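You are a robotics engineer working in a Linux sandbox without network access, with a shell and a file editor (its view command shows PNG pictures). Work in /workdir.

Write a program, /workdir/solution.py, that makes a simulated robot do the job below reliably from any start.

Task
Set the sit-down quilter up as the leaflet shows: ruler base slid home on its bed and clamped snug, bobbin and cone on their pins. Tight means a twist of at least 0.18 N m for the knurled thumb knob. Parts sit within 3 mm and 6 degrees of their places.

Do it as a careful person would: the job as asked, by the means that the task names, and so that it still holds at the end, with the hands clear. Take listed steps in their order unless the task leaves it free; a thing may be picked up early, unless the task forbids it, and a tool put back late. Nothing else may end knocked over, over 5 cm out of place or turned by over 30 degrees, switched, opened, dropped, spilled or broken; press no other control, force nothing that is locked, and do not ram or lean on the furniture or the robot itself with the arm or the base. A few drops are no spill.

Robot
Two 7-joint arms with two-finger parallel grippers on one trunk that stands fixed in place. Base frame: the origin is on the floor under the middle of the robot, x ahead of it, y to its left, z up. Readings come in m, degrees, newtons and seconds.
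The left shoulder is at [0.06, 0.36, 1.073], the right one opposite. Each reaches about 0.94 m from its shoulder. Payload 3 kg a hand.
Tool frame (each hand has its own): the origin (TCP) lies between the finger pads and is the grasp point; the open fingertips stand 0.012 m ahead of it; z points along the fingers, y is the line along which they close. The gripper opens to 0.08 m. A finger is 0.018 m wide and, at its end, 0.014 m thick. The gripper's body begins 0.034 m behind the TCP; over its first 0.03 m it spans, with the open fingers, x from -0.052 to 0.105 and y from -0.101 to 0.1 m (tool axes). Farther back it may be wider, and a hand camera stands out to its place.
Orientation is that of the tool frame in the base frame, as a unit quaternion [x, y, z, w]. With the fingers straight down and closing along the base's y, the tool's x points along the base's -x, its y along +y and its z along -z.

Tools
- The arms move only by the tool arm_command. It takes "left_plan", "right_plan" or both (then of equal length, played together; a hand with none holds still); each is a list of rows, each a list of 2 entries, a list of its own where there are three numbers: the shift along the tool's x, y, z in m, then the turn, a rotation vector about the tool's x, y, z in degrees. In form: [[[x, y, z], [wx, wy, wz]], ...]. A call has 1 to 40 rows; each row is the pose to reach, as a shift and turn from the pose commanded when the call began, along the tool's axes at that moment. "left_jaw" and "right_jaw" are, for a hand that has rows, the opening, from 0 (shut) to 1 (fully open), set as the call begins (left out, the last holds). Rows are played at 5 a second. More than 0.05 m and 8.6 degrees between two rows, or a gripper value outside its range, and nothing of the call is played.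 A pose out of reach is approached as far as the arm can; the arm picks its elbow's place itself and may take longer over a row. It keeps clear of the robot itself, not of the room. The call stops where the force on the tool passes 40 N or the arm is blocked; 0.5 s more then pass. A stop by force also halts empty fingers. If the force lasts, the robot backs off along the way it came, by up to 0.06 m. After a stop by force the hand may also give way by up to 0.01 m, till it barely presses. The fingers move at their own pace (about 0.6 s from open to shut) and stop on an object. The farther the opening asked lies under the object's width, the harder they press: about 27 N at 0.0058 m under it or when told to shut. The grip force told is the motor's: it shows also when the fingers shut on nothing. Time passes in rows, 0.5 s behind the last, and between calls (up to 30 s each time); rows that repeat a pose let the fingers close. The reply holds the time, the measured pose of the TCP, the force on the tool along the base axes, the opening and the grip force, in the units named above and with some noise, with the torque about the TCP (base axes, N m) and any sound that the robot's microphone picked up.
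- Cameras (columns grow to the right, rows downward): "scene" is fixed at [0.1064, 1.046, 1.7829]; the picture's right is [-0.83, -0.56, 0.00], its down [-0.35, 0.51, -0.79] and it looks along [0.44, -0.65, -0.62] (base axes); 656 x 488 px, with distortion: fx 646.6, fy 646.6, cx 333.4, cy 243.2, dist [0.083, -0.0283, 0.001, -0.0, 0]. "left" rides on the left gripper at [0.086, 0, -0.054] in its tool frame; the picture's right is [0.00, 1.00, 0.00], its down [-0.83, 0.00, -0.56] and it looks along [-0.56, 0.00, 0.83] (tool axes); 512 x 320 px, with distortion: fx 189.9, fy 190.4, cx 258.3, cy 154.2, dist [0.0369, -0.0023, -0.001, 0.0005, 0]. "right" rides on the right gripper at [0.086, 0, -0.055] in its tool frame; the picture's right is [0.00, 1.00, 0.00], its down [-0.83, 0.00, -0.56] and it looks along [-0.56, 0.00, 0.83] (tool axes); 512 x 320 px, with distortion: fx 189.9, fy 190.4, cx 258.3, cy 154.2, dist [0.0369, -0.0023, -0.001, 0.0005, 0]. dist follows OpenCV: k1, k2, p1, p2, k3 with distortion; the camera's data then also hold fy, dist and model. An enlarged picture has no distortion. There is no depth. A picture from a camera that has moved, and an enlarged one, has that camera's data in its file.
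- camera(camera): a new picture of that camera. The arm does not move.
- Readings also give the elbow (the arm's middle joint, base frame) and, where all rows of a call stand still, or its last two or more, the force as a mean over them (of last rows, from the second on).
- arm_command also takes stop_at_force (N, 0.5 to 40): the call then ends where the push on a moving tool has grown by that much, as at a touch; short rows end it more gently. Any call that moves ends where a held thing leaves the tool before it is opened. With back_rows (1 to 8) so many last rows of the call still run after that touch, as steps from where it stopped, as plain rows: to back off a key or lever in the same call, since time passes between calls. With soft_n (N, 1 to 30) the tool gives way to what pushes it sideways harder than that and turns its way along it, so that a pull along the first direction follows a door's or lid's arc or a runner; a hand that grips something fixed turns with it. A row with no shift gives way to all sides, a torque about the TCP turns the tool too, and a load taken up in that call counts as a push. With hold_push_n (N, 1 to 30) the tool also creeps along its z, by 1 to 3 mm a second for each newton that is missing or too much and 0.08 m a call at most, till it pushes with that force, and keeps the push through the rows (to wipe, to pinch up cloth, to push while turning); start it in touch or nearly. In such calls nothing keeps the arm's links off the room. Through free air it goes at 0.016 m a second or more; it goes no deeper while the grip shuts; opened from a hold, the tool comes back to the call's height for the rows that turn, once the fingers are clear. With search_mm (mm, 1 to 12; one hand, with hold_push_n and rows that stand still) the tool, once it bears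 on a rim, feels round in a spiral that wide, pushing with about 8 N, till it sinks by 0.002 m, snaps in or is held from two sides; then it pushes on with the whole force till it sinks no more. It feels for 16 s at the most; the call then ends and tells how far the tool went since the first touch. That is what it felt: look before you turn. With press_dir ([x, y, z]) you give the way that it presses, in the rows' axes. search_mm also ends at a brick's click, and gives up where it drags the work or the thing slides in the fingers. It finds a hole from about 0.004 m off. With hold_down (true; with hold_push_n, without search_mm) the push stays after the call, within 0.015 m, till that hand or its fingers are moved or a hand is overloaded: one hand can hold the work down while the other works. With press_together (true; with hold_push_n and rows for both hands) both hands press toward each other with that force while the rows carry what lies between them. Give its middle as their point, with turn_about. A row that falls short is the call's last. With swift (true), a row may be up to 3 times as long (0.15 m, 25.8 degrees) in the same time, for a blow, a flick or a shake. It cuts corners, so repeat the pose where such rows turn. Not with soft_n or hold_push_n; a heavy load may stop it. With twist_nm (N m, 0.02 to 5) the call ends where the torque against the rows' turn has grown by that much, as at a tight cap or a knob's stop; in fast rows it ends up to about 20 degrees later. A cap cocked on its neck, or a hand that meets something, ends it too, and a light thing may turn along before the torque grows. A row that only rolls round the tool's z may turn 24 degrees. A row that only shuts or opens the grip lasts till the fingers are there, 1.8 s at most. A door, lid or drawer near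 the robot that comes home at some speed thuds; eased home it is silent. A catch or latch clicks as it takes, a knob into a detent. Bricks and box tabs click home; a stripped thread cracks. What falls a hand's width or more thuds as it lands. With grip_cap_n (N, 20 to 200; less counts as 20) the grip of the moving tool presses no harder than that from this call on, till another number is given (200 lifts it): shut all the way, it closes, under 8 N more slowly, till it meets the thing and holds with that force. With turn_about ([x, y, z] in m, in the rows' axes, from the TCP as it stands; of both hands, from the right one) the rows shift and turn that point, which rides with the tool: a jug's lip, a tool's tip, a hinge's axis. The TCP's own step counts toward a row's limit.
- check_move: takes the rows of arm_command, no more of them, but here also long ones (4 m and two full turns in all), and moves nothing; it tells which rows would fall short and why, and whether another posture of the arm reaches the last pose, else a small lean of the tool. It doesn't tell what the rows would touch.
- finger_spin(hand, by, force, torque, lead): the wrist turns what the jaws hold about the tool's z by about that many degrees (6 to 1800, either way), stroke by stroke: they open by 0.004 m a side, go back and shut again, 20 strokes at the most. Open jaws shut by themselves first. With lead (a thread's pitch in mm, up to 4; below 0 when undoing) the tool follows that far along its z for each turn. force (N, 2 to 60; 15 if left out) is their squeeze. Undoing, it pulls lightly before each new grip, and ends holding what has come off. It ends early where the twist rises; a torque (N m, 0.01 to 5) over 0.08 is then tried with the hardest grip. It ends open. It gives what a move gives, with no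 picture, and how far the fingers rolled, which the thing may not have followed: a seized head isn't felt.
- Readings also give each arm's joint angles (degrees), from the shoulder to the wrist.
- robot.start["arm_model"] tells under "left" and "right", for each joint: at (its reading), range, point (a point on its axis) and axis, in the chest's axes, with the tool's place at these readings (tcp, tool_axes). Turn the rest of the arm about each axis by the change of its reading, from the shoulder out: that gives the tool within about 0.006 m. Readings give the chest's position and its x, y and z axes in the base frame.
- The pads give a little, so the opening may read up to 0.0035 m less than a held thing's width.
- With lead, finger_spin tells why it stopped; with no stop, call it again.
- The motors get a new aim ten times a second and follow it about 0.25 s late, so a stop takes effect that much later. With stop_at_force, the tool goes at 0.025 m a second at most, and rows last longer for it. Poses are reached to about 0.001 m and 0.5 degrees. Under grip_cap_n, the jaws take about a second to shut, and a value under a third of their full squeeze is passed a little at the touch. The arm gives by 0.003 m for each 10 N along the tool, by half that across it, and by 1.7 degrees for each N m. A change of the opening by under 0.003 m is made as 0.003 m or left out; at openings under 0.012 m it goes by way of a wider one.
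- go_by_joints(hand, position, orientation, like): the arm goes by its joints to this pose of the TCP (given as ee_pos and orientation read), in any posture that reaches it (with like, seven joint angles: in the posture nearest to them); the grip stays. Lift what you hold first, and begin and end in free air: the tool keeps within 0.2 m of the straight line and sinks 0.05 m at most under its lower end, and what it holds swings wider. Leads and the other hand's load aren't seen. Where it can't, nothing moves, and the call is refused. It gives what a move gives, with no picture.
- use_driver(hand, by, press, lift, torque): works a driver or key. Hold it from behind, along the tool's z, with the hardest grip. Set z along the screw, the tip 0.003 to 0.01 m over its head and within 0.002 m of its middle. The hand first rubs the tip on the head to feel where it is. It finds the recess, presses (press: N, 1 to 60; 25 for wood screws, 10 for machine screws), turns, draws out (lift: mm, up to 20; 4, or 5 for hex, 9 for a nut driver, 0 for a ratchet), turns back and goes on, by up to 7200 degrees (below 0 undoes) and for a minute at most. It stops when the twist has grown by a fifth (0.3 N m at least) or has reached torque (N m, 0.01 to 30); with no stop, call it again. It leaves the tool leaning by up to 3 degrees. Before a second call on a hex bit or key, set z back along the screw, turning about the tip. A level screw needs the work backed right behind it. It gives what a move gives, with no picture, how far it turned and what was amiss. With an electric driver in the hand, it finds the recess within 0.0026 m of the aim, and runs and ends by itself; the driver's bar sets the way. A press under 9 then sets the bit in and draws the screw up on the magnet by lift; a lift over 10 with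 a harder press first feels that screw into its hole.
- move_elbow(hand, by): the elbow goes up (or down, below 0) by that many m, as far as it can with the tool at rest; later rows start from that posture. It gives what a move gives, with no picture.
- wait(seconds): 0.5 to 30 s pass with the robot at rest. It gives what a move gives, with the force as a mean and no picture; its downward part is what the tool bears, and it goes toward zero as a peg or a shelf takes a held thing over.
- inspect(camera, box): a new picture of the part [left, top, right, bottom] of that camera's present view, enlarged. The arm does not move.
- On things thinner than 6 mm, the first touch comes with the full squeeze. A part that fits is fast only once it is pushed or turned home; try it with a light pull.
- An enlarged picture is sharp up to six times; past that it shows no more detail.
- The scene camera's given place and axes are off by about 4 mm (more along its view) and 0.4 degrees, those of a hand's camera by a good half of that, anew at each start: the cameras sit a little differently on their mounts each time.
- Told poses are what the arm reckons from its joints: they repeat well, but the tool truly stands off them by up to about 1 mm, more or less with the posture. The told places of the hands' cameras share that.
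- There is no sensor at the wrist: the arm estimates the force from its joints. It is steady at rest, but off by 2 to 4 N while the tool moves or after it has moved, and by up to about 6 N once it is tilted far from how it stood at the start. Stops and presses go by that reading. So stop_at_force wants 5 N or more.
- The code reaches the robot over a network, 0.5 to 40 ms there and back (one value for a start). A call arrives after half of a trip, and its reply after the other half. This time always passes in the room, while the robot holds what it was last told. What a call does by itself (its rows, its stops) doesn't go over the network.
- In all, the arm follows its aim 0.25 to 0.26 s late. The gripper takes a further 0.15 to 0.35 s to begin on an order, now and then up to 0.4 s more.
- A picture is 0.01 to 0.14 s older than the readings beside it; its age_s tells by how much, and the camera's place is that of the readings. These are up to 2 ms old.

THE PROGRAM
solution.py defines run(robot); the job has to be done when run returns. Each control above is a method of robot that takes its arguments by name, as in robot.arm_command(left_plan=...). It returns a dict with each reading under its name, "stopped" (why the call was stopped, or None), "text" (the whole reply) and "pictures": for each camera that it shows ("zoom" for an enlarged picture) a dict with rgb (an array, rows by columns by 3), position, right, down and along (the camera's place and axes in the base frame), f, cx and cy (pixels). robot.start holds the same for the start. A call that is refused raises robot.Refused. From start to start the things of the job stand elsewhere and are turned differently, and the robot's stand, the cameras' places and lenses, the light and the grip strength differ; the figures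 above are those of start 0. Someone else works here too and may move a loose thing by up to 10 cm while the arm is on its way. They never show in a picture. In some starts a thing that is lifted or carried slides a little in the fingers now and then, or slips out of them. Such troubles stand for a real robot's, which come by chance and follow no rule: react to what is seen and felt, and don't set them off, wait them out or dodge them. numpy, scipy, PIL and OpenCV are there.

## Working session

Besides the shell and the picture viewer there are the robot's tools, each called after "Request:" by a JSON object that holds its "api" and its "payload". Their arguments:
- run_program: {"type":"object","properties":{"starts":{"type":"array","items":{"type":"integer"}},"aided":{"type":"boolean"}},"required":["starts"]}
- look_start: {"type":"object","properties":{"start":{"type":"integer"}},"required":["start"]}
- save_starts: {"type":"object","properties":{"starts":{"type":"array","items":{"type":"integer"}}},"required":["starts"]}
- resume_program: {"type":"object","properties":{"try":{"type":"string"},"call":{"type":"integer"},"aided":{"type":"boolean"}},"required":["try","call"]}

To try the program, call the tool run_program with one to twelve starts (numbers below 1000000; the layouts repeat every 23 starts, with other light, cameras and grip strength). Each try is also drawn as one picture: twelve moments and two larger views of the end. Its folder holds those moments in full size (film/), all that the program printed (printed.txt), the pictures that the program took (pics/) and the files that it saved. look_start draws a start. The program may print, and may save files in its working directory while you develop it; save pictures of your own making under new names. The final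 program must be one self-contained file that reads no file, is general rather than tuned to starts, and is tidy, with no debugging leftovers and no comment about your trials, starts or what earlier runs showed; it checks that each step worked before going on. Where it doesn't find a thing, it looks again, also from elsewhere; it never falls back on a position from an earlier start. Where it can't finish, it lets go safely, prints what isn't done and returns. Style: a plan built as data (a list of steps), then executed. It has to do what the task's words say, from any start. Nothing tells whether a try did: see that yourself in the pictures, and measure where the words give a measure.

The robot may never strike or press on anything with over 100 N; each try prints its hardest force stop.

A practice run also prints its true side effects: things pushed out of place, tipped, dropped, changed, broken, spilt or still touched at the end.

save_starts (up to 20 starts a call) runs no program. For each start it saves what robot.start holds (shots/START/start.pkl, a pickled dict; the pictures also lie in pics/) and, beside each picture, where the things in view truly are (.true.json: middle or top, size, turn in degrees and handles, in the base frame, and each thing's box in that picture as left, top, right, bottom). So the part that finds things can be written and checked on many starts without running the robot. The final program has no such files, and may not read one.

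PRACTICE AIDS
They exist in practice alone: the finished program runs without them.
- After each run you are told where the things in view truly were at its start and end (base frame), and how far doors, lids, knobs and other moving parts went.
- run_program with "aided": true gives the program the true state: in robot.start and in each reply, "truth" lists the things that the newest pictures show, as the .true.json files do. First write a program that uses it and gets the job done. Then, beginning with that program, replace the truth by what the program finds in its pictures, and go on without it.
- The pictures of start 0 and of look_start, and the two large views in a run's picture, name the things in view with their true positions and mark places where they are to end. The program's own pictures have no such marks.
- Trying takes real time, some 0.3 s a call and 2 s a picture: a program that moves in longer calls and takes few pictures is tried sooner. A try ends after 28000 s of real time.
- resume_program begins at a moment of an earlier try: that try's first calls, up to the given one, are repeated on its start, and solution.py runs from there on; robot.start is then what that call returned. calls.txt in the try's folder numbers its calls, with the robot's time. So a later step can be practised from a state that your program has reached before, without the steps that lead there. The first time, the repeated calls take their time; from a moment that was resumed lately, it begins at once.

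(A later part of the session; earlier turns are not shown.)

```bash
cd /workdir/dev; cat e_move.py
```

```text
# ---------------------------------------------------------------- moving

NOMINAL_MOUNT = aimed((0.0856, 0, -0.0547), vec(-0.5624, 0, 0.8269), Y)
PADS = Lines([line for s in (-1, 1) for line in (
    [(0.0087, s * 0.04932, -0.0041), (0.0087, s * 0.04932, 0.0059), (0, s, 0)],
    [(0.006, s * 0.04782, -0.0059), (-0.008, s * 0.04782, -0.0059), (0, s, 0)],
    [(0.0077, s * 0.041, 0.0103), (0.0077, s * 0.0475, 0.0103), (0, 0, 1)],
    [(-0.0089, s * 0.042, -0.0052), (-0.0089, s * 0.0475, -0.0052), (0, 0, -1)])], dark)
CAMERA = Block((0.02, -0.022, -0.1), (0.112, 0.022, -0.04))
WIDE_OPEN = 0.08
TURNINGS = (0, 1), (0, 0), (1, 1)  # a carried thing turns all along its way, at the start or at the end


class Trouble(Exception):
    """A step did not work out."""


class Room:
    """The blocks that the arms must keep clear of, by the name of their thing."""

    def __init__(self):
        self.things = {"stand": [Block((-0.3, -0.6, 0), (0.21, 0.6, TABLE))]
                       + [post(0.09, TABLE, 0.9, shift(0.05, y)) for y in (-0.36, 0.36)],
                       "table": [Block((0.45, -2, TABLE - 0.04), (1.3, 2, TABLE))]}
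        self.table_front, self.detours = None, []

    def blocks(self, skip=(), above=0.0):
        return [block for name, blocks in self.things.items() if name not in skip
                for block in blocks if block.top > above]

    def clearance(self, centres, radii, skip=(), above=0.0):
        """The least distance of balls (..., k, 3) from the things."""
        least, blocks, columns = np.ones(centres.shape[:-1]), self.blocks(skip, above), centres.reshape(-1, 3).T.copy()
        low, high = np.reshape([block.bounds for block in blocks], (-1, 2, 3)).transpose(1, 0, 2)
        gaps = norm(np.maximum(np.maximum(low - columns.max(1), columns.min(1) - high), 0), axis=1)
        for block in itertools.compress(blocks, gaps < np.max(radii) + 0.05):
            least = np.minimum(least, block.distance(centres))
        return (least - radii).min(-1)

    def hand_room(self, poses, opening, skip=(), floor=0.0, near=()):
        """A hand's clearance; its fingers may come close to a floor of the given height and to the things named near."""
        balls = hand_balls(opening)
        body, fingers = balls[balls[:, 2] < -0.03], balls[balls[:, 2] >= -0.03]
        least = np.minimum(self.clearance(placed(poses, body), body[:, 3], skip),
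                           self.clearance(placed(poses, fingers), fingers[:, 3], skip + near, floor + 0.001))
        corners = np.array([(x, y, 0.012) for x in (-0.009, 0.009) for y in (-opening / 2 - 0.014, opening / 2 + 0.014)])
        return np.where(placed(poses, corners)[..., 2].min(-1) > floor, least, -1)

    def ways(self, a, b, opening, load, skip):
        """A few clear ways for a hand with a load, as (cost, poses). Low and short ones come first."""
        def room(poses):
            return np.minimum(self.hand_room(poses, opening, skip), self.clearance(placed(poses, load), 0, skip))

        def clear(poses):
            return np.all(room(poses) >= needed(np.array(poses)[:, :3, 3]))

        needed, count = allowance([a[:3, 3], b[:3, 3]], room([a, b]), 0.1, 0.013), 0
        starts = [a] + [a @ shift(z=-back) for back in (0.04, 0.08) if a[2, 2] > -0.9]
        queue, shapes = [], {}
        for back, start in enumerate(starts):
            tracks = [np.array([start[:3, 3], *detour, b[:3, 3]]) * (1, 1, 0)
                      for detour in [[]] + self.detours + [detour[::-1] for detour in self.detours]]
            lengths = [norm(np.diff(track, axis=0), axis=1).sum() for track in tracks]
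            for (track, length), turning, long_way in itertools.product(zip(tracks, lengths), TURNINGS, (False, True)):
                if length < lengths[0] + 0.45:
                    cost = 0.7 * length + 0.1 * (turning != (0, 1)) + 0.3 * long_way + 0.25 * back
                    queue.append((cost, 0.0, len(queue), start, (track, turning, long_way)))
        heapq.heapify(queue)
        while queue and count < 5:
            cost, rise, number, start, style = heapq.heappop(queue)
            if not rise:
                shapes[number] = np.array(swept(start, b, *style))
            across = shift(z=min(start[2, 3], b[2, 3]) + rise) @ shapes[number]
            more = 0.015 + 0.2 * rise
            if clear(across[::3]):
                way = [a, start][start is a:] + [*between(start, across[0], 0.06, 90)[:-1], *across,
                                                 *between(across[-1], b, 0.06, 90)]
                if clear(along(way)):
                    yield cost, way
                    count, more = count + 1, more + 0.05
            if rise + more < 0.35:
                heapq.heappush(queue, (cost + 4 * more, rise + more, number, start, style))

    def supports(self, spot, skip, within):
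        """The heights of the low, flat tops under a spot or within a distance of it."""
        return sorted({round(block.top, 4) for block in self.blocks(skip, TABLE - 0.001)
                       if block.top < TABLE + 0.02 and block.distance(vec(*spot[:2], block.top - 0.003)) < within})


def allowance(ends, rooms, growth, ample):
    """The clearance that is asked for on a way: ample, but near its ends little more than there is at them."""
    return lambda places: np.minimum(ample, (0.85 * rooms - 0.002 + growth * norm(places[:, None] - ends, axis=-1)).min(1))


def along(path):
    """The poses of a path, and two more between each pair of them."""
    return [path[0]] + [moved(a @ turn(rotation_to(a, b), k), k * (b[:3, 3] - a[:3, 3]))
                        for a, b in zip(path, path[1:]) for k in (1 / 3, 2 / 3, 1)]


def placed(poses, balls):
    """The centres (..., k, 3) of balls that ride on each of the poses."""
    poses = np.asarray(poses)
    return balls[:, :3] @ np.swapaxes(poses[..., :3, :3], -1, -2) + poses[..., None, :3, 3]


class Hand:
    """One arm with its gripper and camera."""

    def __init__(self, robot, side, room, readings):
        self.robot, self.side, self.room, self.readings = robot, side, room, readings
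        self.kin = Kinematics(robot.start, side)
        self.lens = robot.start["pictures"][side]
        self.mount = NOMINAL_MOUNT
        self.bias = (camera_pose(self.lens) @ inv(NOMINAL_MOUNT))[:3, 3] - self.pose[:3, 3]
        self.aim = self.pose
        self.part, self.seat, self.width, self.trail = None, None, None, []
        self.other = None
        self.random = np.random.default_rng(0)

    # Readings

    def read(self, name):
        return np.array(self.readings[f"{self.side}_{name}"], float)

    @property
    def pose(self):
        return frame(Rotation.from_quat(self.read("orientation")).as_matrix(), self.read("ee_pos"))

    @property
    def joints(self):
        return self.read("joint angles")

    @property
    def gap(self):
        return float(self.read("finger_gap"))

    @property
    def load(self):
        """The pose of the part that the hand holds."""
        return self.pose @ self.seat

    @property
    def holding(self):
        return self.part is not None and self.gap > self.width - 0.004

    def call(self, control, **arguments):
        try:
            reply = getattr(self.robot, control)(**arguments)
        except self.robot.Refused as refusal:
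            raise Trouble(f"{control} was refused: {refusal}") from refusal
        self.readings.update(reply)
        return reply

    # Looking

    def look(self, point, radius):
        """An enlarged view of the surroundings of a point."""
        local = apply(inv(self.pose @ self.mount), point)
        middle = self.lens["f"] * local[:2] / max(local[2], 0.02) + (self.lens["cx"], self.lens["cy"])
        size = vec(*self.lens["rgb"].shape[1::-1])
        half = np.clip(self.lens["f"] * radius / max(local[2], 0.02) / size[1], 1 / 12, 0.499) * size
        middle = np.clip(middle, half, size - 1 - half)
        return self.picture(np.r_[middle - half, middle + half])

    def picture(self, box):
        picture = self.call("inspect", camera=self.side, box=[int(round(edge)) for edge in box])["pictures"]["zoom"]
        tool = moved(camera_pose(picture) @ inv(NOMINAL_MOUNT), -self.bias)
        view = View(picture, tool @ self.mount, [block.at(tool) for block in self.finger_blocks()])
        view.tool = tool
        return view

    def panorama(self):
        """The camera's whole view, and the two halves of what lies ahead of the fingers."""
        wide, high = self.lens["rgb"].shape[1::-1]
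        return [self.picture(vec(*box) * (wide, high, wide, high))
                for box in ((0, 0, 0.998, 0.997), (0.06, 0.06, 0.56, 0.56), (0.45, 0.06, 0.95, 0.56))]

    def finger_blocks(self):
        y = self.gap / 2
        return [Block((-0.05, -0.102, -0.1), (0.021, 0.102, -0.033))] + [
            Block((-wide, s * (y + inner), back), (wide, s * (y + outer), front))
            for s in (-1, 1) for wide, inner, outer, back, front in
            ((0.0098, -0.001, 0.0155, -0.008, 0.0115), (0.0112, 0.005, 0.027, -0.035, -0.006))]

    def calibrate(self):
        """Finds how the camera sits on its mount, from the open fingers' pads."""
        views = [self.look(apply(self.pose, (0, s * 0.046, 0.001)), 0.018) for s in (-1, 1)]
        tool = views[0].tool
        _, seen = scan([PADS], views, [tool], grid(*[(-0.0078, 0.0078, 0.0006)] * 3), 0.0005)
        about_camera = Lines([[*apply(inv(NOMINAL_MOUNT), line[:2]), line[2] @ NOMINAL_MOUNT[:3, :3]]
                              for line in PADS.lines], dark)
        for view in views:
            view.hiders = []
        seen, share = fit([about_camera], seen @ NOMINAL_MOUNT, views, level(0.002, 0.002, 0.1, 0.1), 0.0008)
        if share > 0.6:
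            self.mount = NOMINAL_MOUNT @ inv(seen) @ tool @ NOMINAL_MOUNT
        return share > 0.6

    # Straight moves

    def send(self, poses, opening=None, **options):
        """Plays poses as rows; tells why the call was stopped, if it was."""
        options[f"{self.side}_plan"] = [[apply(inv(self.aim), pose[:3, 3]).tolist(), rotation_to(self.aim, pose).tolist()]
                                        for pose in poses]
        if opening is not None:
            options[f"{self.side}_jaw"] = float(np.clip(opening / WIDE_OPEN, 0, 1))
        stopped = self.call("arm_command", **options)["stopped"]
        distance, degrees = apart(self.pose, poses[-1])
        followed = not stopped and distance < 0.004 and degrees < 2 and not {"hold_push_n", "soft_n"} & set(options)
        self.aim = poses[-1] if followed else self.pose
        return stopped

    def slide(self, *goals, step=0.03, degrees=7.0, rest=2, opening=None, **options):
        """Goes straight through the goals; tells why it stopped short, if it did."""
        poses = [pose for a, b in zip((self.aim,) + goals, goals) for pose in between(a, b, step, degrees)]
        poses += poses[-1:] * rest
        for first in range(0, len(poses), 40):
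            stopped = self.send(poses[first:first + 40], opening if first == 0 else None, **options)
            if stopped:
                return stopped
        return None

    def go(self, *goals, **options):
        """Goes straight through free air to the last goal."""
        stopped = self.slide(*goals, **options)
        if stopped or apart(self.pose, goals[-1])[0] > 0.006:
            raise Trouble(f"the {self.side} hand did not get through ({stopped or 'out of reach'})")

    def settle(self, goal):
        """Takes out what is left between the tool and the goal."""
        for _ in range(3):
            miss = goal[:3, 3] - self.pose[:3, 3]
            if norm(miss) < 0.0006:
                break
            self.send([moved(self.aim, 0.6 * miss)] * 3)
        self.aim = goal

    def fingers(self, opening):
        self.send([self.aim] * 6, opening)

    # Planning

    def body(self, joints):
        """Balls of the arm and a few round the hand, as centres and radii."""
        tool = self.kin.tool(joints)
        rough = np.array([(0, -0.06, -0.06, 0.06), (0, 0.06, -0.06, 0.06), (0.07, 0, -0.06, 0.04), (0, 0, -0.13, 0.06)])
        return np.concatenate([self.kin.balls(joints), placed(tool, rough)], 1), np.r_[ARM_BALLS[:, 4], rough[:, 3]]

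    def arm_room(self, joints, with_other=True):
        """The clearance of the links from the room, of the hand from its shoulder, and between the arms."""
        centres, radii = self.body(joints)
        least = self.room.clearance(centres[:, 3:len(ARM_BALLS)], radii[3:len(ARM_BALLS)])
        own = norm(centres[:, 9:, None] - np.concatenate(
            [centres[:, :2], np.tile(self.kin.shoulder[:3, 3], (len(centres), 1, 1))], 1)[:, None], axis=-1)
        least = np.minimum(least, (own - radii[9:, None] - 0.09).min((1, 2)))
        if with_other:
            others, other_radii = self.other.body(self.other.joints)
            gaps = norm(centres[:, :, None] - others[0], axis=-1) - radii[:, None] - other_radii
            least = np.minimum(least, gaps.min((1, 2)) - 0.03)
        return least

    def rate(self, starts, path, with_other=False):
        """How well (1 is ample, 0 is not at all) the path can be followed from each starting posture."""
        poses = [path[0]] + [pose for a, b in zip(path, path[1:]) for pose in between(a, b, 0.03, 8)]
        passed = self.kin.follow(starts, poses)
        flat = passed.reshape(-1, 7)
        good = np.minimum(self.kin.margin(flat) / 15, self.arm_room(flat, with_other) / 0.03)
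        good = good.reshape(passed.shape[:2]).min(1)
        jump = np.abs(np.diff(passed, axis=1, prepend=passed[:, :1])).max((1, 2))
        missed = norm(self.kin.tool(passed[:, -1])[:, :3, 3] - path[-1][:3, 3], axis=1) > 0.002
        return np.where(missed, -1, np.minimum(np.minimum(good, 2 - jump / 15), 1))

    def posture_for(self, path, with_other=False):
        """The best starting posture for a path, as (rating, joints)."""
        starts = self.kin.solutions(path[0], 4.0)
        if len(starts):
            starts = starts[self.arm_room(starts, with_other) > 0]
        if not len(starts):
            return -1.0, None
        rating = self.rate(starts, path, with_other)
        best = np.argmax(rating - norm(starts - self.joints, axis=1) / 1200)
        return rating[best], starts[best]

    def best_pose(self, options):
        """Of some (pose, cost), the one that leaves most room to hand and arm, or None."""
        rooms = self.room.hand_room([pose for pose, _ in options], WIDE_OPEN)
        costs = [cost + apart(self.pose, pose)[1] / 1500 for pose, cost in options]
        bounds = np.minimum(rooms / 0.04, 1) - costs - (rooms < 0.012)
        best = 0.2, None
        for index in np.argsort(-bounds)[:24]:
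            if bounds[index] > best[0] + 0.05:
                value = min(bounds[index], self.posture_for([options[index][0]], True)[0] - costs[index])
                best = max(best, (value, options[index][0]), key=lambda choice: choice[0])
        return best[1]

    def free(self, a, b, needed):
        """Whether the straight way in joint space keeps the needed clearance."""
        joints = np.linspace(a, b, int(np.abs(b - a).max() / 3) + 2)
        return all(np.all(self.transit_room(some) >= needed(some)) for some in (joints[[len(joints) // 2]], joints[::5], joints))

    def transit_room(self, joints):
        tool = self.kin.tool(joints)
        least = np.minimum(self.arm_room(joints), self.room.hand_room(tool, self.gap))
        if self.part:
            load = placed(tool @ self.seat, self.part.corners)
            least = np.minimum(least, self.room.clearance(load, 0))
            x, _, z = load.mean(-2).T
            least = np.min([least, x - self.room.table_front + 0.04, TABLE + 0.5 - z], 0)
        return least

    def raised(self, joints, needed):
        """Postures (with how far they lead) that draw the tool back and up, clear of everything."""
        pose, found = self.kin.tool(joints)[0], [(0.0, joints)]
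        for back, up in itertools.product((0 * X, -0.07 * pose[:3, 2], -0.06 * X, -0.14 * X), (0.02, 0.08, 0.15, 0.25, 0.35)):
            lifted = self.kin.follow(joints, between(pose, moved(pose, back + up * Z), 0.05, 8))[0, -1]
            if self.kin.margin(lifted)[0] > 3 and self.free(joints, lifted, needed):
                found.append((norm(back) + up, lifted))
        return found

    def route(self, goal):
        """Postures that lead clear of everything to the goal posture: directly, or up, across and down."""
        start = self.joints
        for growth, ample in ((0.0004, 0.03), (0.0001, 0.015)):
            needed = allowance([start, goal], self.transit_room(np.array([start, goal])), growth, ample)
            if self.free(start, goal, needed):
                return [start, goal]
            exits = [self.raised(end, needed) for end in (start, goal)]
            for (_, a), (_, b) in sorted(itertools.product(*exits), key=lambda pair: pair[0][0] ** 2 + pair[1][0] ** 2)[:150]:
                if self.free(a, b, needed):
                    return [start, a, b, goal]
            way = self.roundabout([[[end, joints] for _, joints in found] for end, found in zip((start, goal), exits)], needed)
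            if way:
                return way
        raise Trouble(f"the {self.side} arm finds no clear way")

    def roundabout(self, trees, needed):
        """A clear way between the roots of two trees of postures, grown at random toward each other, or None."""
        start, goal = (tree[0][0] for tree in trees)
        for turn_number in range(1000):
            spread = 25 + turn_number / 4
            target = np.clip(start + self.random.random() * (goal - start) + spread * self.random.normal(size=7),
                             self.kin.low + 8, self.kin.high - 8)
            grown, facing = trees[turn_number % 2], trees[1 - turn_number % 2]
            branch = min(grown, key=lambda way: norm(way[-1] - target))
            target = branch[-1] + (target - branch[-1]) * min(1, 45 / norm(target - branch[-1]))
            if not self.free(branch[-1], target, needed):
                continue
            grown.append(branch + [target])
            meeting = min(facing, key=lambda way: norm(way[-1] - target))
            if self.free(target, meeting[-1], needed):
                way = (grown[-1] + meeting[::-1])[::1 if turn_number % 2 == 0 else -1]
                short = [way.pop(0)]
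                while way:
                    last = next((i for i in range(len(way) - 1, 0, -1) if self.free(short[-1], way[i], needed)), 0)
                    short.append(way[last])
                    way = way[last + 1:]
                return short
        return None

    def hop(self, joints):
        pose = self.kin.tool(joints)[0]
        self.trail += [self.joints, joints]
        stopped = self.call("go_by_joints", hand=self.side, position=pose[:3, 3].tolist(),
                            orientation=Rotation.from_matrix(pose[:3, :3]).as_quat().tolist(),
                            like=joints.tolist())["stopped"]
        self.aim = pose if not stopped and apart(self.pose, pose)[0] < 0.004 else self.pose
        if stopped:
            raise Trouble(f"the {self.side} arm was stopped on its way ({stopped})")

    def swing(self, goal):
        """Goes by the joints to a posture, in hops that are short enough to keep to the checked way."""
        way = self.route(goal)
        for a, b in zip(way, way[1:]):
            for joints in np.linspace(a, b, int(np.ceil(np.abs(b - a).max() / 40)) + 1)[1:]:
                self.hop(joints)

    def postures_along(self, way, then, before=None):
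        """Postures that keep the tool on a way and can then follow a path, or None.

        They begin at the present posture or, to plan ahead, at any from which the path before can be followed.
        """
        def toll(good, weight):
            return weight * (1 - good) ** 2 + 1000 * (good < 0.12)

        ways, costs = self.joints[None, None], np.zeros(1)
        if before:
            starts = self.kin.solutions(before[0], 4.0)
            if not len(starts):
                return None
            ways = np.stack([starts, self.kin.follow(starts, along(before))[:, -1]], 1)
            costs = toll(self.rate(starts, before), 40)
        for pose in way:
            joints = self.kin.solutions(pose, 2.5)
            if not len(joints) or costs.min() > 1000:
                return None
            good = np.minimum(np.minimum(self.kin.margin(joints) / 15, self.arm_room(joints, not before) / 0.03), 1)
            steps = norm(joints[:, None] - ways[:, -1], axis=-1)
            totals = costs + (steps / 30) ** 3 + 1000 * (steps > 75)
            ways = np.concatenate([ways[totals.argmin(1)], joints[:, None]], 1)
            costs = totals.min(1) + toll(good, 10)
        costs += toll(self.rate(ways[:, -1], then), 40)
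        return ways[costs.argmin()] if costs.min() < 1000 else None

    def hop_along(self, postures):
        """Goes through the postures; a hop that would sag is split in two."""
        for joints in postures:
            middle = (self.joints + joints) / 2
            a, sagging, b = self.kin.tool([self.joints, middle, joints])
            straight = frame(sagging[:3, :3], (a[:3, 3] + b[:3, 3]) / 2)
            if straight[2, 3] - sagging[2, 3] > 0.005:
                self.hop(self.kin.follow(middle, [straight])[0, -1])
            if np.abs(joints - self.joints).max() > 1:
                self.hop(joints)

    def carry(self, path):
        """Brings what the hand holds to the start of a path, low over the table if the arm can."""
        for _, way in self.room.ways(self.aim, path[0], self.gap, apply(self.seat, self.part.corners), ()):
            postures = self.postures_along(way[1:], path)
            if postures is not None:
                self.hop_along(postures)
                return self.go(path[0])
        return self.travel(path)

    def just_ahead(self, path, rating, least=0.0):
        """Whether a short, straight move leads to the path, in a posture that follows it well enough."""
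        distance, degrees = apart(self.pose, path[0])
        if distance > 0.2 or degrees > 30:
            return False
        passed = self.kin.follow(self.joints, between(self.pose, path[0], 0.02, 6))[0]
        room = self.transit_room(np.vstack([self.joints, passed]))
        return (room.min() >= min(0.03, 0.85 * min(room[0], max(room[-1], least)) - 0.002)
                and self.rate(self.joints, [self.pose] + path, True)[0] >= rating)

    def travel(self, path, opening=None, posture=None):
        """Brings the tool to the start of a path, in the given posture or in one that can follow all of it."""
        if opening is not None and opening < self.gap - 0.005:
            self.fingers(opening)
        if posture is None:
            rating, posture = self.posture_for(path, True)
            if rating <= 0:
                raise Trouble(f"the {self.side} arm cannot reach")
            if self.just_ahead(path, min(0.7, rating - 0.1)):
                posture = None
        if posture is not None:
            self.swing(posture)
        self.go(path[0], opening=opening)
```

```bash
cd /workdir/dev; cat d_model.py f_find.py g_bench.py
```

```text
# ---------------------------------------------------------------- what the things look like

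TABLE = 0.74

# The machine: origin on the table under the middle of the bed's free end, x to the back, y off that end.
BED_TOP, BED_HALF = 0.14, 0.04
BOBBIN_SEAT, CONE_SEAT = vec(-0.1545, -0.269, 0.033), vec(-0.149, -0.354, 0.0215)
BOBBIN_PIN_LENGTH, CONE_PIN_LENGTH = 0.017, 0.06
BED = Block((-BED_HALF, -0.28, 0.089), (BED_HALF, 0, BED_TOP))
UPPER_WORKS = [Block((-0.046, -0.378, 0), (0.046, -0.272, 0.28)),
               Block((-0.033, -0.395, 0.235), (0.033, -0.09, 0.32)),
               Block((-0.036, -0.1, 0.21), (0.036, -0.025, 0.32)),
               Block((-0.05, -0.15, 0.26), (0, -0.115, 0.3)),
               Block((-0.009, -0.08, 0.155), (0.009, -0.05, 0.21))]
FOOT_PLATES = [(-0.06, -0.396, 0.06, -0.09), (-0.209, -0.396, -0.06, -0.232)]
PINS = [post(0.009, -0.015, BOBBIN_PIN_LENGTH, shift(*BOBBIN_SEAT)), post(0.007, 0, CONE_PIN_LENGTH, shift(*CONE_SEAT))]
MACHINE_BLOCKS = [BED, *UPPER_WORKS] + [Block((*p[:2], 0), (*p[2:], 0.018)) for p in FOOT_PLATES]
FOOT = Outline([prism(rounded(rectangle(*p), 0.004), 0, 0.017) for p in FOOT_PLATES], dark, [BED, *UPPER_WORKS])
NEEDLE_RIM = [(-0.0284, -0.0886), (0.0284, -0.0886), (0.0284, -0.0388), (0.0242, -0.0346), (-0.0242, -0.0346),
              (-0.0284, -0.0388)]
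NEEDLE_PLATE, NEEDLE_TOP = (Outline([prism(NEEDLE_RIM, BED_TOP + bottom, BED_TOP + 0.0058)], dark, UPPER_WORKS)
                            for bottom in (0, 0.0057))
CONE_PIN = [Outline([round_solid(0.0298, -0.004, 0) + CONE_SEAT, round_solid(0.006, 0, 0.055) + CONE_SEAT], None)]
BOBBIN_PIN = [Outline([round_solid(0.009, bottom, 0) + BOBBIN_SEAT], None,
                      [post(0.003, 0.0002, BOBBIN_PIN_LENGTH, shift(*BOBBIN_SEAT))]) for bottom in (-0.015, -0.0001)]

TABLE_FRONT, TABLE_END = -0.265, 0.45
TABLE_EDGE = Lines([[(TABLE_FRONT, -0.3, 0), (TABLE_FRONT, 0.42, 0), -X]], bright)
TABLE_TOP = Block((TABLE_FRONT, -1.5, -0.04), (0.4, TABLE_END, 0))
TABLE_FRAME = Block((TABLE_FRONT + 0.03, -1.5, -0.14), (0.4, TABLE_END, -0.04))
REGULATOR = [Block((-0.01, -1.3, 0), (0.4, -0.6, 0.07)), Block((-0.22, -1.3, 0), (0, -0.6, 0.014))]

# The leaflet: origin in the middle of its lower edge. Unless it is made out, all room that it may take is kept clear.
LEAFLET_FACE = turn(Y, 29) @ aimed((0, 0, 0), X, Y)
LEAFLET = Block((-0.212, 0, -0.003), (0.212, 0.302, 0.12), 0, LEAFLET_FACE)
LEAFLET_ROOM = Block((-0.29, 0, 0), (0.29, 0.34, 0.2), 0, shift(0.08, 0.16) @ LEAFLET_FACE)
LEAFLET_MARKS = [Outline([apply(LEAFLET_FACE, prism(rectangle(*patch), 0, 0.0001)) for patch in patches], tint)
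                 for tint, patches in ((None, [(-0.211, 0, 0.211, 0.299)]), (dark, [
                     (-0.188, 0.28, 0.199, 0.293), (-0.188, 0.009, -0.153, 0.045), (-0.153, 0.199, -0.134, 0.227),
                     (0.013, 0.052, 0.035, 0.072), (-0.12, 0.047, -0.103, 0.064), (0.158, 0.23, 0.178, 0.25)]))]

# The ruler base: origin on the plate's underside at the end of its slot, with the machine's axes when it is on.
PLATE, SLOT_HALF = 0.006, 0.029
FRONT, BACK, OPEN_END, SHUT_END = -0.075, 0.105, -0.14, 0.09
STUD, GUIDE = vec(-0.0808, -0.0552, -0.068), vec(-0.065, -0.0372, -0.068)
BRACKET = [Block((0.04, -0.086, 0), (0.058, 0.002, -0.004)), Block((0.04, -0.086, 0), (0.045, 0.002, -0.062)),
           Block((0.04, -0.075, 0), (0.045, -0.022, -0.082)), Block((0.028, -0.112, -0.052), (0.046, -0.08, -0.062))]
RODS = Block(STUD + (0, -0.007, -0.007), (0.04, GUIDE[1] + 0.004, STUD[2] + 0.007))
PLATE_RIM = rounded([(FRONT, OPEN_END), (-0.0345, OPEN_END), (-SLOT_HALF, -0.1275), (-SLOT_HALF, 0), (SLOT_HALF, 0),
                     (SLOT_HALF, -0.1275), (0.0345, OPEN_END), (BACK, OPEN_END), (BACK, SHUT_END), (FRONT, SHUT_END)],
                    [0.016, 0, 0, 0, 0, 0, 0, 0.016, 0.016, 0.016])
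PLATE_FACES = Faces(*(Outline([prism(PLATE_RIM, z, z + 0.0003)], cream, [RODS, *BRACKET]) for z in (0, PLATE - 0.0003)))
PLATE_TOP = Outline([prism(PLATE_RIM, 0, PLATE)], cream, keep=lambda points: points[:, 2] > PLATE - 1e-4)
PLATE_BLOCKS = [Block((FRONT, OPEN_END, 0), (BACK, SHUT_END, PLATE))]


def rod(tip, radius, start, end, end_radius=None):
    """A round solid along x, from start to end behind a rod's tip."""
    return round_solid(radius, start, end, end_radius)[..., [2, 0, 1]] + tip


ROD_ENDS = [Outline([rod(STUD, 0.0029, 0, 0.0015, 0.0034), rod(STUD, 0.004, 0.003, 0.04), rod(STUD, 0.0061, 0.04, 0.05),
                     rod(GUIDE, 0.0017, 0, 0.002, 0.003), rod(GUIDE, 0.003, 0.002, 0.04)], None, PLATE_BLOCKS,
                    lambda points: points[:, 0] < -0.034),
            Outline([rod(STUD, 0.0029, 0, 0.0001), rod(GUIDE, 0.0017, 0, 0.0001)], None, PLATE_BLOCKS)]


def discs(spots, z, tint, hiders=()):
    return Outline([round_solid(r, z - 0.0001, z + 0.0001, at=(x, y)) for x, y, r in spots], tint, hiders)


class Part:
    """A loose thing.

    Its features are outlines to look for and its blocks the room it takes. Each of its stances lists
    the poses in which it rests on one side. Its twins are poses with the same outline, which only its
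    marks tell apart.
    """

    def __init__(self, name, features, blocks, stances, middle, radius, marks=(), twins=(), turned=True, sure=0.55):
        self.name, self.features, self.blocks, self.stances = name, features, blocks, stances
        self.middle, self.radius, self.marks, self.twins = vec(*middle), radius, list(marks), list(twins)
        self.turned, self.sure = turned, sure
        self.corners = np.vstack([block.points() for block in blocks])

    def centre(self, pose):
        return apply(pose, self.middle)


def all_round(rest, last=360, step=10):
    return [turn(Z, yaw) @ rest for yaw in range(0, last, step)]


UPRIGHT = [np.eye(4)]


BASE_UPTURNED = shift(-0.015, -0.025, PLATE) @ turn(X, 180)
BASE_LEANING = shift(0.053, 0.025) @ turn(Y, 54) @ shift(-BACK)
BASE = Part("ruler base", [PLATE_FACES], PLATE_BLOCKS + BRACKET + [RODS],
            [all_round(rest, step=8) for rest in (BASE_UPTURNED, BASE_LEANING)], (0.015, -0.025, 0), 0.14, turned=False)

# The jaw: origin in the middle of the face marked OUT, y toward its top.
JAW_THICK, JAW_HOLES = 0.01, [(0.002, -0.025, 0.0045), (-0.016, -0.025, 0.0036)]
JAW_FLIP = shift(z=-JAW_THICK) @ turn(Y, 180)
JAW_STANDING = shift(0, -0.005, 0.038) @ turn(X, 90)
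JAW_CORE = Block((-0.026, -0.038, -0.0095), (0.026, 0.038, -0.0005))
JAW = Part("clamp jaw", [Outline([prism(rectangle(-0.026, -0.038, 0.026, 0.038), -JAW_THICK, 0)], blue)],
           [Block((-0.026, -0.038, -JAW_THICK), (0.026, 0.038, 0))],
           [all_round(rest, 180) for rest in (shift(z=JAW_THICK), JAW_STANDING, shift(0, -0.005, 0.026) @ aimed((0, 0, 0), -Y, Z))],
           (0, 0, -0.005), 0.04, [discs(JAW_HOLES, z, unblue, [JAW_CORE]) for z in (0, -JAW_THICK)],
           [turn(Z, 180), JAW_FLIP, JAW_FLIP @ turn(Z, 180)], turned=False)

# The turned parts: origin in the middle of the face that they stand on.
WASHER_THICK, KNOB_HEAD, KNOB_LENGTH, BOBBIN_HEIGHT = 0.0049, 0.0202, 0.048, 0.011
KNOB_LYING, CONE_LYING = shift(-0.02, 0, 0.0137) @ turn(Y, 90), shift(-0.048, 0, 0.0245) @ turn(Y, 93.5)
WASHER = Part("washer", [Outline([round_solid(0.0109, 0, WASHER_THICK)], yellow)], [post(0.0109, 0, WASHER_THICK)],
              [UPRIGHT, all_round(shift(-0.0025, 0, 0.0109) @ turn(Y, 90), 180)], (0, 0, 0.0025), 0.011,
              twins=[shift(z=WASHER_THICK) @ turn(X, 180)])
KNOB = Part("knob", [Outline([round_solid(0.0137, 0, KNOB_HEAD), round_solid(0.0075, KNOB_HEAD, KNOB_LENGTH)], None),
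                     discs([(0, 0, 0.00415)], KNOB_LENGTH, dark, [post(0.006, 0, KNOB_LENGTH - 0.0005)])],
            [post(0.014, 0, KNOB_HEAD), post(0.008, 0, KNOB_LENGTH)], [UPRIGHT, all_round(KNOB_LYING)],
            (0, 0, 0.02), 0.022, sure=0.45)
BOBBIN = Part("bobbin", [Outline([round_solid(0.0125, 0, 0.0009), round_solid(0.0045, 0.0009, 0.0101),
                                  round_solid(0.0125, 0.0101, BOBBIN_HEIGHT)], brass)],
              [post(0.0125, 0, BOBBIN_HEIGHT)], [UPRIGHT, all_round(shift(-0.0055, 0, 0.0125) @ turn(Y, 90), 180)],
              (0, 0, 0.0055), 0.013, twins=[shift(z=BOBBIN_HEIGHT) @ turn(X, 180)])
CONE = Part("cone", [Outline([round_solid(0.0235, 0.0088, 0.0868, 0.019)], purple)],
            [post(0.0245, 0, 0.05), post(0.0215, 0, 0.087), post(0.011, 0, 0.1)], [UPRIGHT, all_round(CONE_LYING)],
            (0, 0, 0.048), 0.035)

# The board that the clamp's parts are laid out on: origin under the jaw, by which it is found.
BOARD_TOP, RISER_TOP = 0.008, 0.016
WASHER_PLACE, KNOB_PLACE = shift(0.067), shift(0.119)
RISERS = [Block((-0.02, -0.03, 0), (0.02, 0.03, RISER_TOP)), post(0.009, 0, RISER_TOP, WASHER_PLACE),
          post(0.003, 0, 0.0215, WASHER_PLACE)]
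BOARD = Part("parts board", [Outline([JAW.features[0].solids[0] + (RISER_TOP + JAW_THICK) * Z], blue)],
             [Block((-0.04, -0.04, 0), (0.141, 0.04, BOARD_TOP))], [all_round(np.eye(4), 180)], (0, 0, 0.021), 0.04,
             [Outline([prism(rectangle(-0.04, -0.04, 0.141, 0.04), 0, BOARD_TOP)], brassy),
              Outline([apply(WASHER_PLACE, round_solid(0.0109, RISER_TOP, RISER_TOP + WASHER_THICK))], yellow)],
             [turn(Z, 180)], turned=False)
LOOSE = [BASE, JAW, WASHER, KNOB, BOBBIN, CONE]
NAMES = tuple(part.name for part in LOOSE)


def underside(part, pose):
    return min(block.at(pose).bottom for block in part.blocks)


# ---------------------------------------------------------------- finding things

def likely_spots(part, views, spots, hiders, count):
    """Where, on a grid (rows, columns, 3) of spots, the pictures show a patch of the part's tint and size."""
    tint, cell = part.features[0].tint, norm(spots[0, 0] - spots[0, 1])
    best = np.zeros(spots.shape[:2])
    for view in views:
        seen = view.shows(spots, hiders)
        if seen.any():
            strength = view.sample(tint or busy, 0.7, view.project(spots))
            patch, around = (ndimage.gaussian_filter(strength * seen, k * part.radius / cell)
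                             / (ndimage.gaussian_filter(1.0 * seen, k * part.radius / cell) + 1e-6) for k in (0.4, 1.2))
            best = np.maximum(best, seen * (patch - np.maximum(around, np.median(strength[seen]))))
    peaks = np.argwhere((best == ndimage.maximum_filter(best, int(1.5 * part.radius / cell))) & (best > 0.004))
    return [spots[tuple(peak)] for peak in sorted(peaks, key=lambda peak: -best[tuple(peak)])[:count]]


def sharpest(views, point, hiders):
    """The views that show a point best, one for each place of a camera."""
    chosen = []
    for view in sorted(views, key=lambda view: norm(view.eye - point) / view.f):
        if view.shows(point, hiders, 12) and all(norm(view.eye - other.eye) > 0.01 for other in chosen):
            chosen.append(view)
    return chosen


def evidence(features, pose, views, width, hiders=()):
    """How well (up to 1) the tints inside and outside of the outlines agree with the pose."""
    return scan(features, views, [pose], np.zeros((1, 3)), width, hiders)[0]


def match(part, stance, view, spot, height, hiders):
    """The part's best pose of a stance, at a height and near the spot, as (certainty, pose)."""
    spread, step = 0.5 * part.radius + 0.006, 0.0015 + 0.045 * part.radius
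    offsets = grid((-spread, spread, step), (-spread, spread, step), (0, 0, 1))
    features = part.features if stance is UPRIGHT else part.features[:1]
    z = height + part.centre(stance[0])[2]
    x, y, _ = view.eye + (spot - view.eye) * (z - view.eye[2]) / (spot[2] - view.eye[2])
    score, pose = scan(features, [view], [shift(x, y, height) @ rest for rest in stance], offsets, 0.75 * step, hiders)
    if score < 0.2:
        return 0.0, None
    pose, share = fit(features, pose, [view], level(0.01, 0.0002, 6 if len(stance) > 1 else 0), 1.2 * step, hiders)
    pose = max([pose] + [pose @ twin for twin in part.twins],
               key=lambda pose: evidence(part.marks, pose, [view], 0.002, hiders))
    tints = min(evidence([feature], pose, [view], 0.6 * step, hiders) for feature in features)
    in_sight = len(visible_edges(features[0], pose, view, 2, hiders)[0]) / max(len(features[0].edges(pose, view, 2)[0]), 1)
    return share * tints * min(in_sight / 0.6, 1), pose


# ---------------------------------------------------------------- the bench: what lies where

DOWN = aimed((0, 0, 0), -Z, -X)
# Where a camera stands and what it looks at to search the table (the machine's frame).
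VANTAGES = [((-0.27, 0.02, 0.36), (-0.13, 0.02, 0)), ((-0.27, -0.42, 0.36), (-0.1, -0.42, 0)),
            ((0.04, 0.16, 0.34), (0.07, -0.04, 0)), ((0.04, -0.54, 0.34), (0.07, -0.36, 0)),
            ((-0.2, 0.26, 0.38), (-0.05, 0.26, 0)), ((-0.27, -0.16, 0.2), (-0.05, -0.14, 0)),
            ((0.11, -0.2, 0.47), (0.11, -0.18, 0))]

# Ways round the machine's ends, before its bed and past its pins.
DETOURS = [[(0.08, -0.52, 0), (-0.15, -0.52, 0)], [(0.04, 0.19, 0), (-0.18, 0.17, 0)], [(-0.19, -0.1, 0)],
           [(-0.105, -0.25, 0), (-0.105, -0.41, 0)], [(-0.19, -0.22, 0), (-0.19, -0.41, 0)]]


class Bench:
    """The two hands, the machine and the loose things as they were last seen."""

    def __init__(self, robot):
        self.room, readings = Room(), dict(robot.start)
        self.hands = self.left, self.right = [Hand(robot, side, self.room, readings) for side in ("left", "right")]
        self.left.other, self.right.other = self.right, self.left
        self.machine, self.table_front = None, None
        self.poses, self.views, self.ratings = {}, [], {}

    def note(self, part, pose):
        self.poses[part] = pose
        self.room.things[part.name] = [block.at(pose) for block in part.blocks]

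    def forget(self, part):
        self.room.things.pop(part.name, None)
        self.ratings.clear()

    def locate(self, part):
        if part.name not in self.room.things:
            self.find(part)

    def hiders(self, *skip):
        return self.room.blocks(("table", "stand", "risers", "parts board") + skip)

    def on_machine(self, pose):
        return inv(self.machine) @ pose

    def nearest_hands(self, point):
        return sorted(self.hands, key=lambda hand: norm(hand.kin.shoulder[:3, 3] - point))

    def stand_by(self, hand):
        rest = moved(DOWN, (0.45, 0.52 * hand.kin.outward, 1.14))
        if apart(hand.pose, rest)[0] > 0.05:
            hand.travel([rest], WIDE_OPEN)

    def face(self, hand, point, eyes):
        """Brings a hand's camera to the first of the places from where it can well look at the point."""
        options = []
        for rank, eye in enumerate(eyes):
            for roll in (0, 35, -35, 70, -70, 110, -110, 180):
                tool = aimed(eye, point - eye, np.cross(X + Z, point - eye)) @ turn(Z, roll) @ inv(NOMINAL_MOUNT)
                options.append((tool, 0.05 * rank + abs(roll) / 900))
        tool = hand.best_pose(options)
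        if tool is not None:
            hand.travel([tool], WIDE_OPEN)
        return tool is not None

    def find_machine(self):
        """Looks down on the table from both sides and finds the machine and the table's edge."""
        for x, middle in ((0.62, 0.03), (0.68, 0.2), (0.68, -0.15)):
            for hand in self.nearest_hands(vec(0, middle * 10, 1)):
                hand.travel([moved(DOWN, (x, middle + 0.25 * hand.kin.outward, 1.14))], WIDE_OPEN)
                if hand.mount is NOMINAL_MOUNT:
                    hand.calibrate()
            self.views = self.left.panorama() + self.right.panorama()
            rests = [on_plane(x + 0.18, middle + 0.12, TABLE, yaw) for yaw in range(-12, 13, 3)]
            _, pose = scan([FOOT, NEEDLE_PLATE], self.views[::3], rests,
                           grid((-0.15, 0.15, 0.008), (-0.28, 0.25, 0.008), (0, 0, 1)), 0.006)
            pose, share = fit([FOOT, NEEDLE_PLATE, *CONE_PIN], pose, self.views, level(0.02, 0, 4), 0.008)
            if share > 0.45:
                self.place_machine(pose)
                edge, _ = fit([TABLE_EDGE], pose, self.views, vec(0.02, 0, 0, 0, 0, 0), 0.012)
                self.table_front = TABLE_FRONT + self.on_machine(edge)[0, 3]
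                self.room.table_front = edge[0, 3] + TABLE_FRONT
                return self.find_leaflet()
        raise Trouble("the machine is not in sight")

    def place_machine(self, pose):
        self.machine = pose
        self.room.things["machine"] = [block.at(pose) for block in MACHINE_BLOCKS]
        self.room.things["pins"] = [block.at(pose) for block in PINS]
        self.room.things["table"] = [block.at(pose) for block in (TABLE_TOP, TABLE_FRAME)]
        self.room.things["regulator"] = [block.at(pose) for block in REGULATOR]
        self.room.detours = [list(apply(pose, points)) for points in DETOURS]

    def find_leaflet(self):
        views, hiders = self.views[:1], self.hiders("leaflet")
        rests = [self.machine @ on_plane(0.15, 0.15, 0, yaw) for yaw in range(-26, 27, 2)]
        _, pose = scan(LEAFLET_MARKS, views, rests, grid((-0.09, 0.06, 0.006), (-0.1, 0.12, 0.006), (0, 0, 1)), 0.005, hiders)
        pose, share = fit(LEAFLET_MARKS, pose, views, level(0.01, 0, 3), 0.008, hiders)
        print("  leaflet", round(share, 2), self.on_machine(pose)[:2, 3], round(yaw_of(pose)))  # dev
        self.room.things["leaflet"] = [LEAFLET.at(pose) if share > 0.45 else LEAFLET_ROOM.at(self.machine)]
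        return pose  # dev

    def could_rest(self, part, pose):
        """Whether a part would lie on something at a pose, and not within it."""
        middle, bottom = part.centre(pose), underside(part, pose)
        lower = self.room.supports(middle, NAMES, -0.002)
        return (all(block.distance(middle) > 0 for block in self.hiders(part.name))
                and (part in (BASE, BOARD) or max(lower, default=TABLE) < bottom + 0.003))

    def match(self, part, views, spot):
        """The part's pose if the views show it near the spot. Only a part that was seen before may have toppled."""
        heights = [TABLE] if part in (BASE, BOARD) else self.room.supports(spot, NAMES, 0.015)
        hiders, best = self.hiders(part.name), (part.sure, None)
        stances = part.stances if part in self.poses else part.stances[:1]
        for view, stance, height in itertools.product(sharpest(views, spot, hiders), stances, heights):
            certainty, pose = match(part, stance, view, spot, height, hiders)
            print("    match", part.name, np.round(spot, 3), height, round(certainty, 2))  # dev
            if certainty > best[0] and self.could_rest(part, pose):
                best = certainty, pose
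        return best[1]

    def search(self, part, views, hand=None):
        """Notes the part where the views show it; a hand's camera, if given, enlarges each likely spot."""
        xs, ys = np.meshgrid(np.arange(-0.26, 0.17, 0.004), np.arange(-0.6, 0.44, 0.004))
        spots = apply(self.machine, np.stack([xs, ys, 0 * xs + 0.006 + part.centre(part.stances[0][0])[2]], -1))
        likely = likely_spots(part, views, spots, self.hiders(part.name), 5)
        if part is BASE:
            likely = list(spots[-35:60:-35, 12:-20:32].reshape(-1, 3))
        if part is KNOB and BOARD in self.poses and KNOB not in self.poses:
            likely = [apply(self.poses[BOARD] @ KNOB_PLACE, 0.028 * Z)] + likely
        for spot in ([part.centre(self.poses[part])] if part in self.poses else []) + likely:
            pose = self.match(part, [hand.look(spot, 3 * part.radius)] if hand and part is not BASE else views, spot)
            if pose is not None:
                self.note(part, pose)
                return True
        return False

    def find(self, part):
        """Looks for a part from one vantage after another, those near its last place first."""
        self.forget(part)
        vantages = [apply(self.machine, pair) for pair in VANTAGES]
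        if part in self.poses:
            vantages.sort(key=lambda pair: norm(pair[1] - self.poses[part][:3, 3]))
        for eye, point in vantages:
            eyes = [eye + offset for offset in (0 * X, 0.05 * Z, -0.05 * X, 0.1 * Z - 0.08 * X)]
            for hand in self.nearest_hands(eye):
                self.stand_by(hand.other)
                if self.face(hand, point, eyes):
                    if self.search(part, [hand.look(point, 1), hand.look(point, 0.15)], hand):
                        return
                    break
        raise Trouble(f"the {part.name} is not to be seen")

    def take_stock(self):
        """Finds the machine and every loose thing."""
        self.find_machine()
        if not self.search(BOARD, self.views):
            self.find(BOARD)
        self.room.things["risers"] = [block.at(self.poses[BOARD]) for block in RISERS]
        for part in [part for part in (JAW, BASE, CONE, WASHER, KNOB, BOBBIN) if not self.search(part, self.views)]:
            self.find(part)
```

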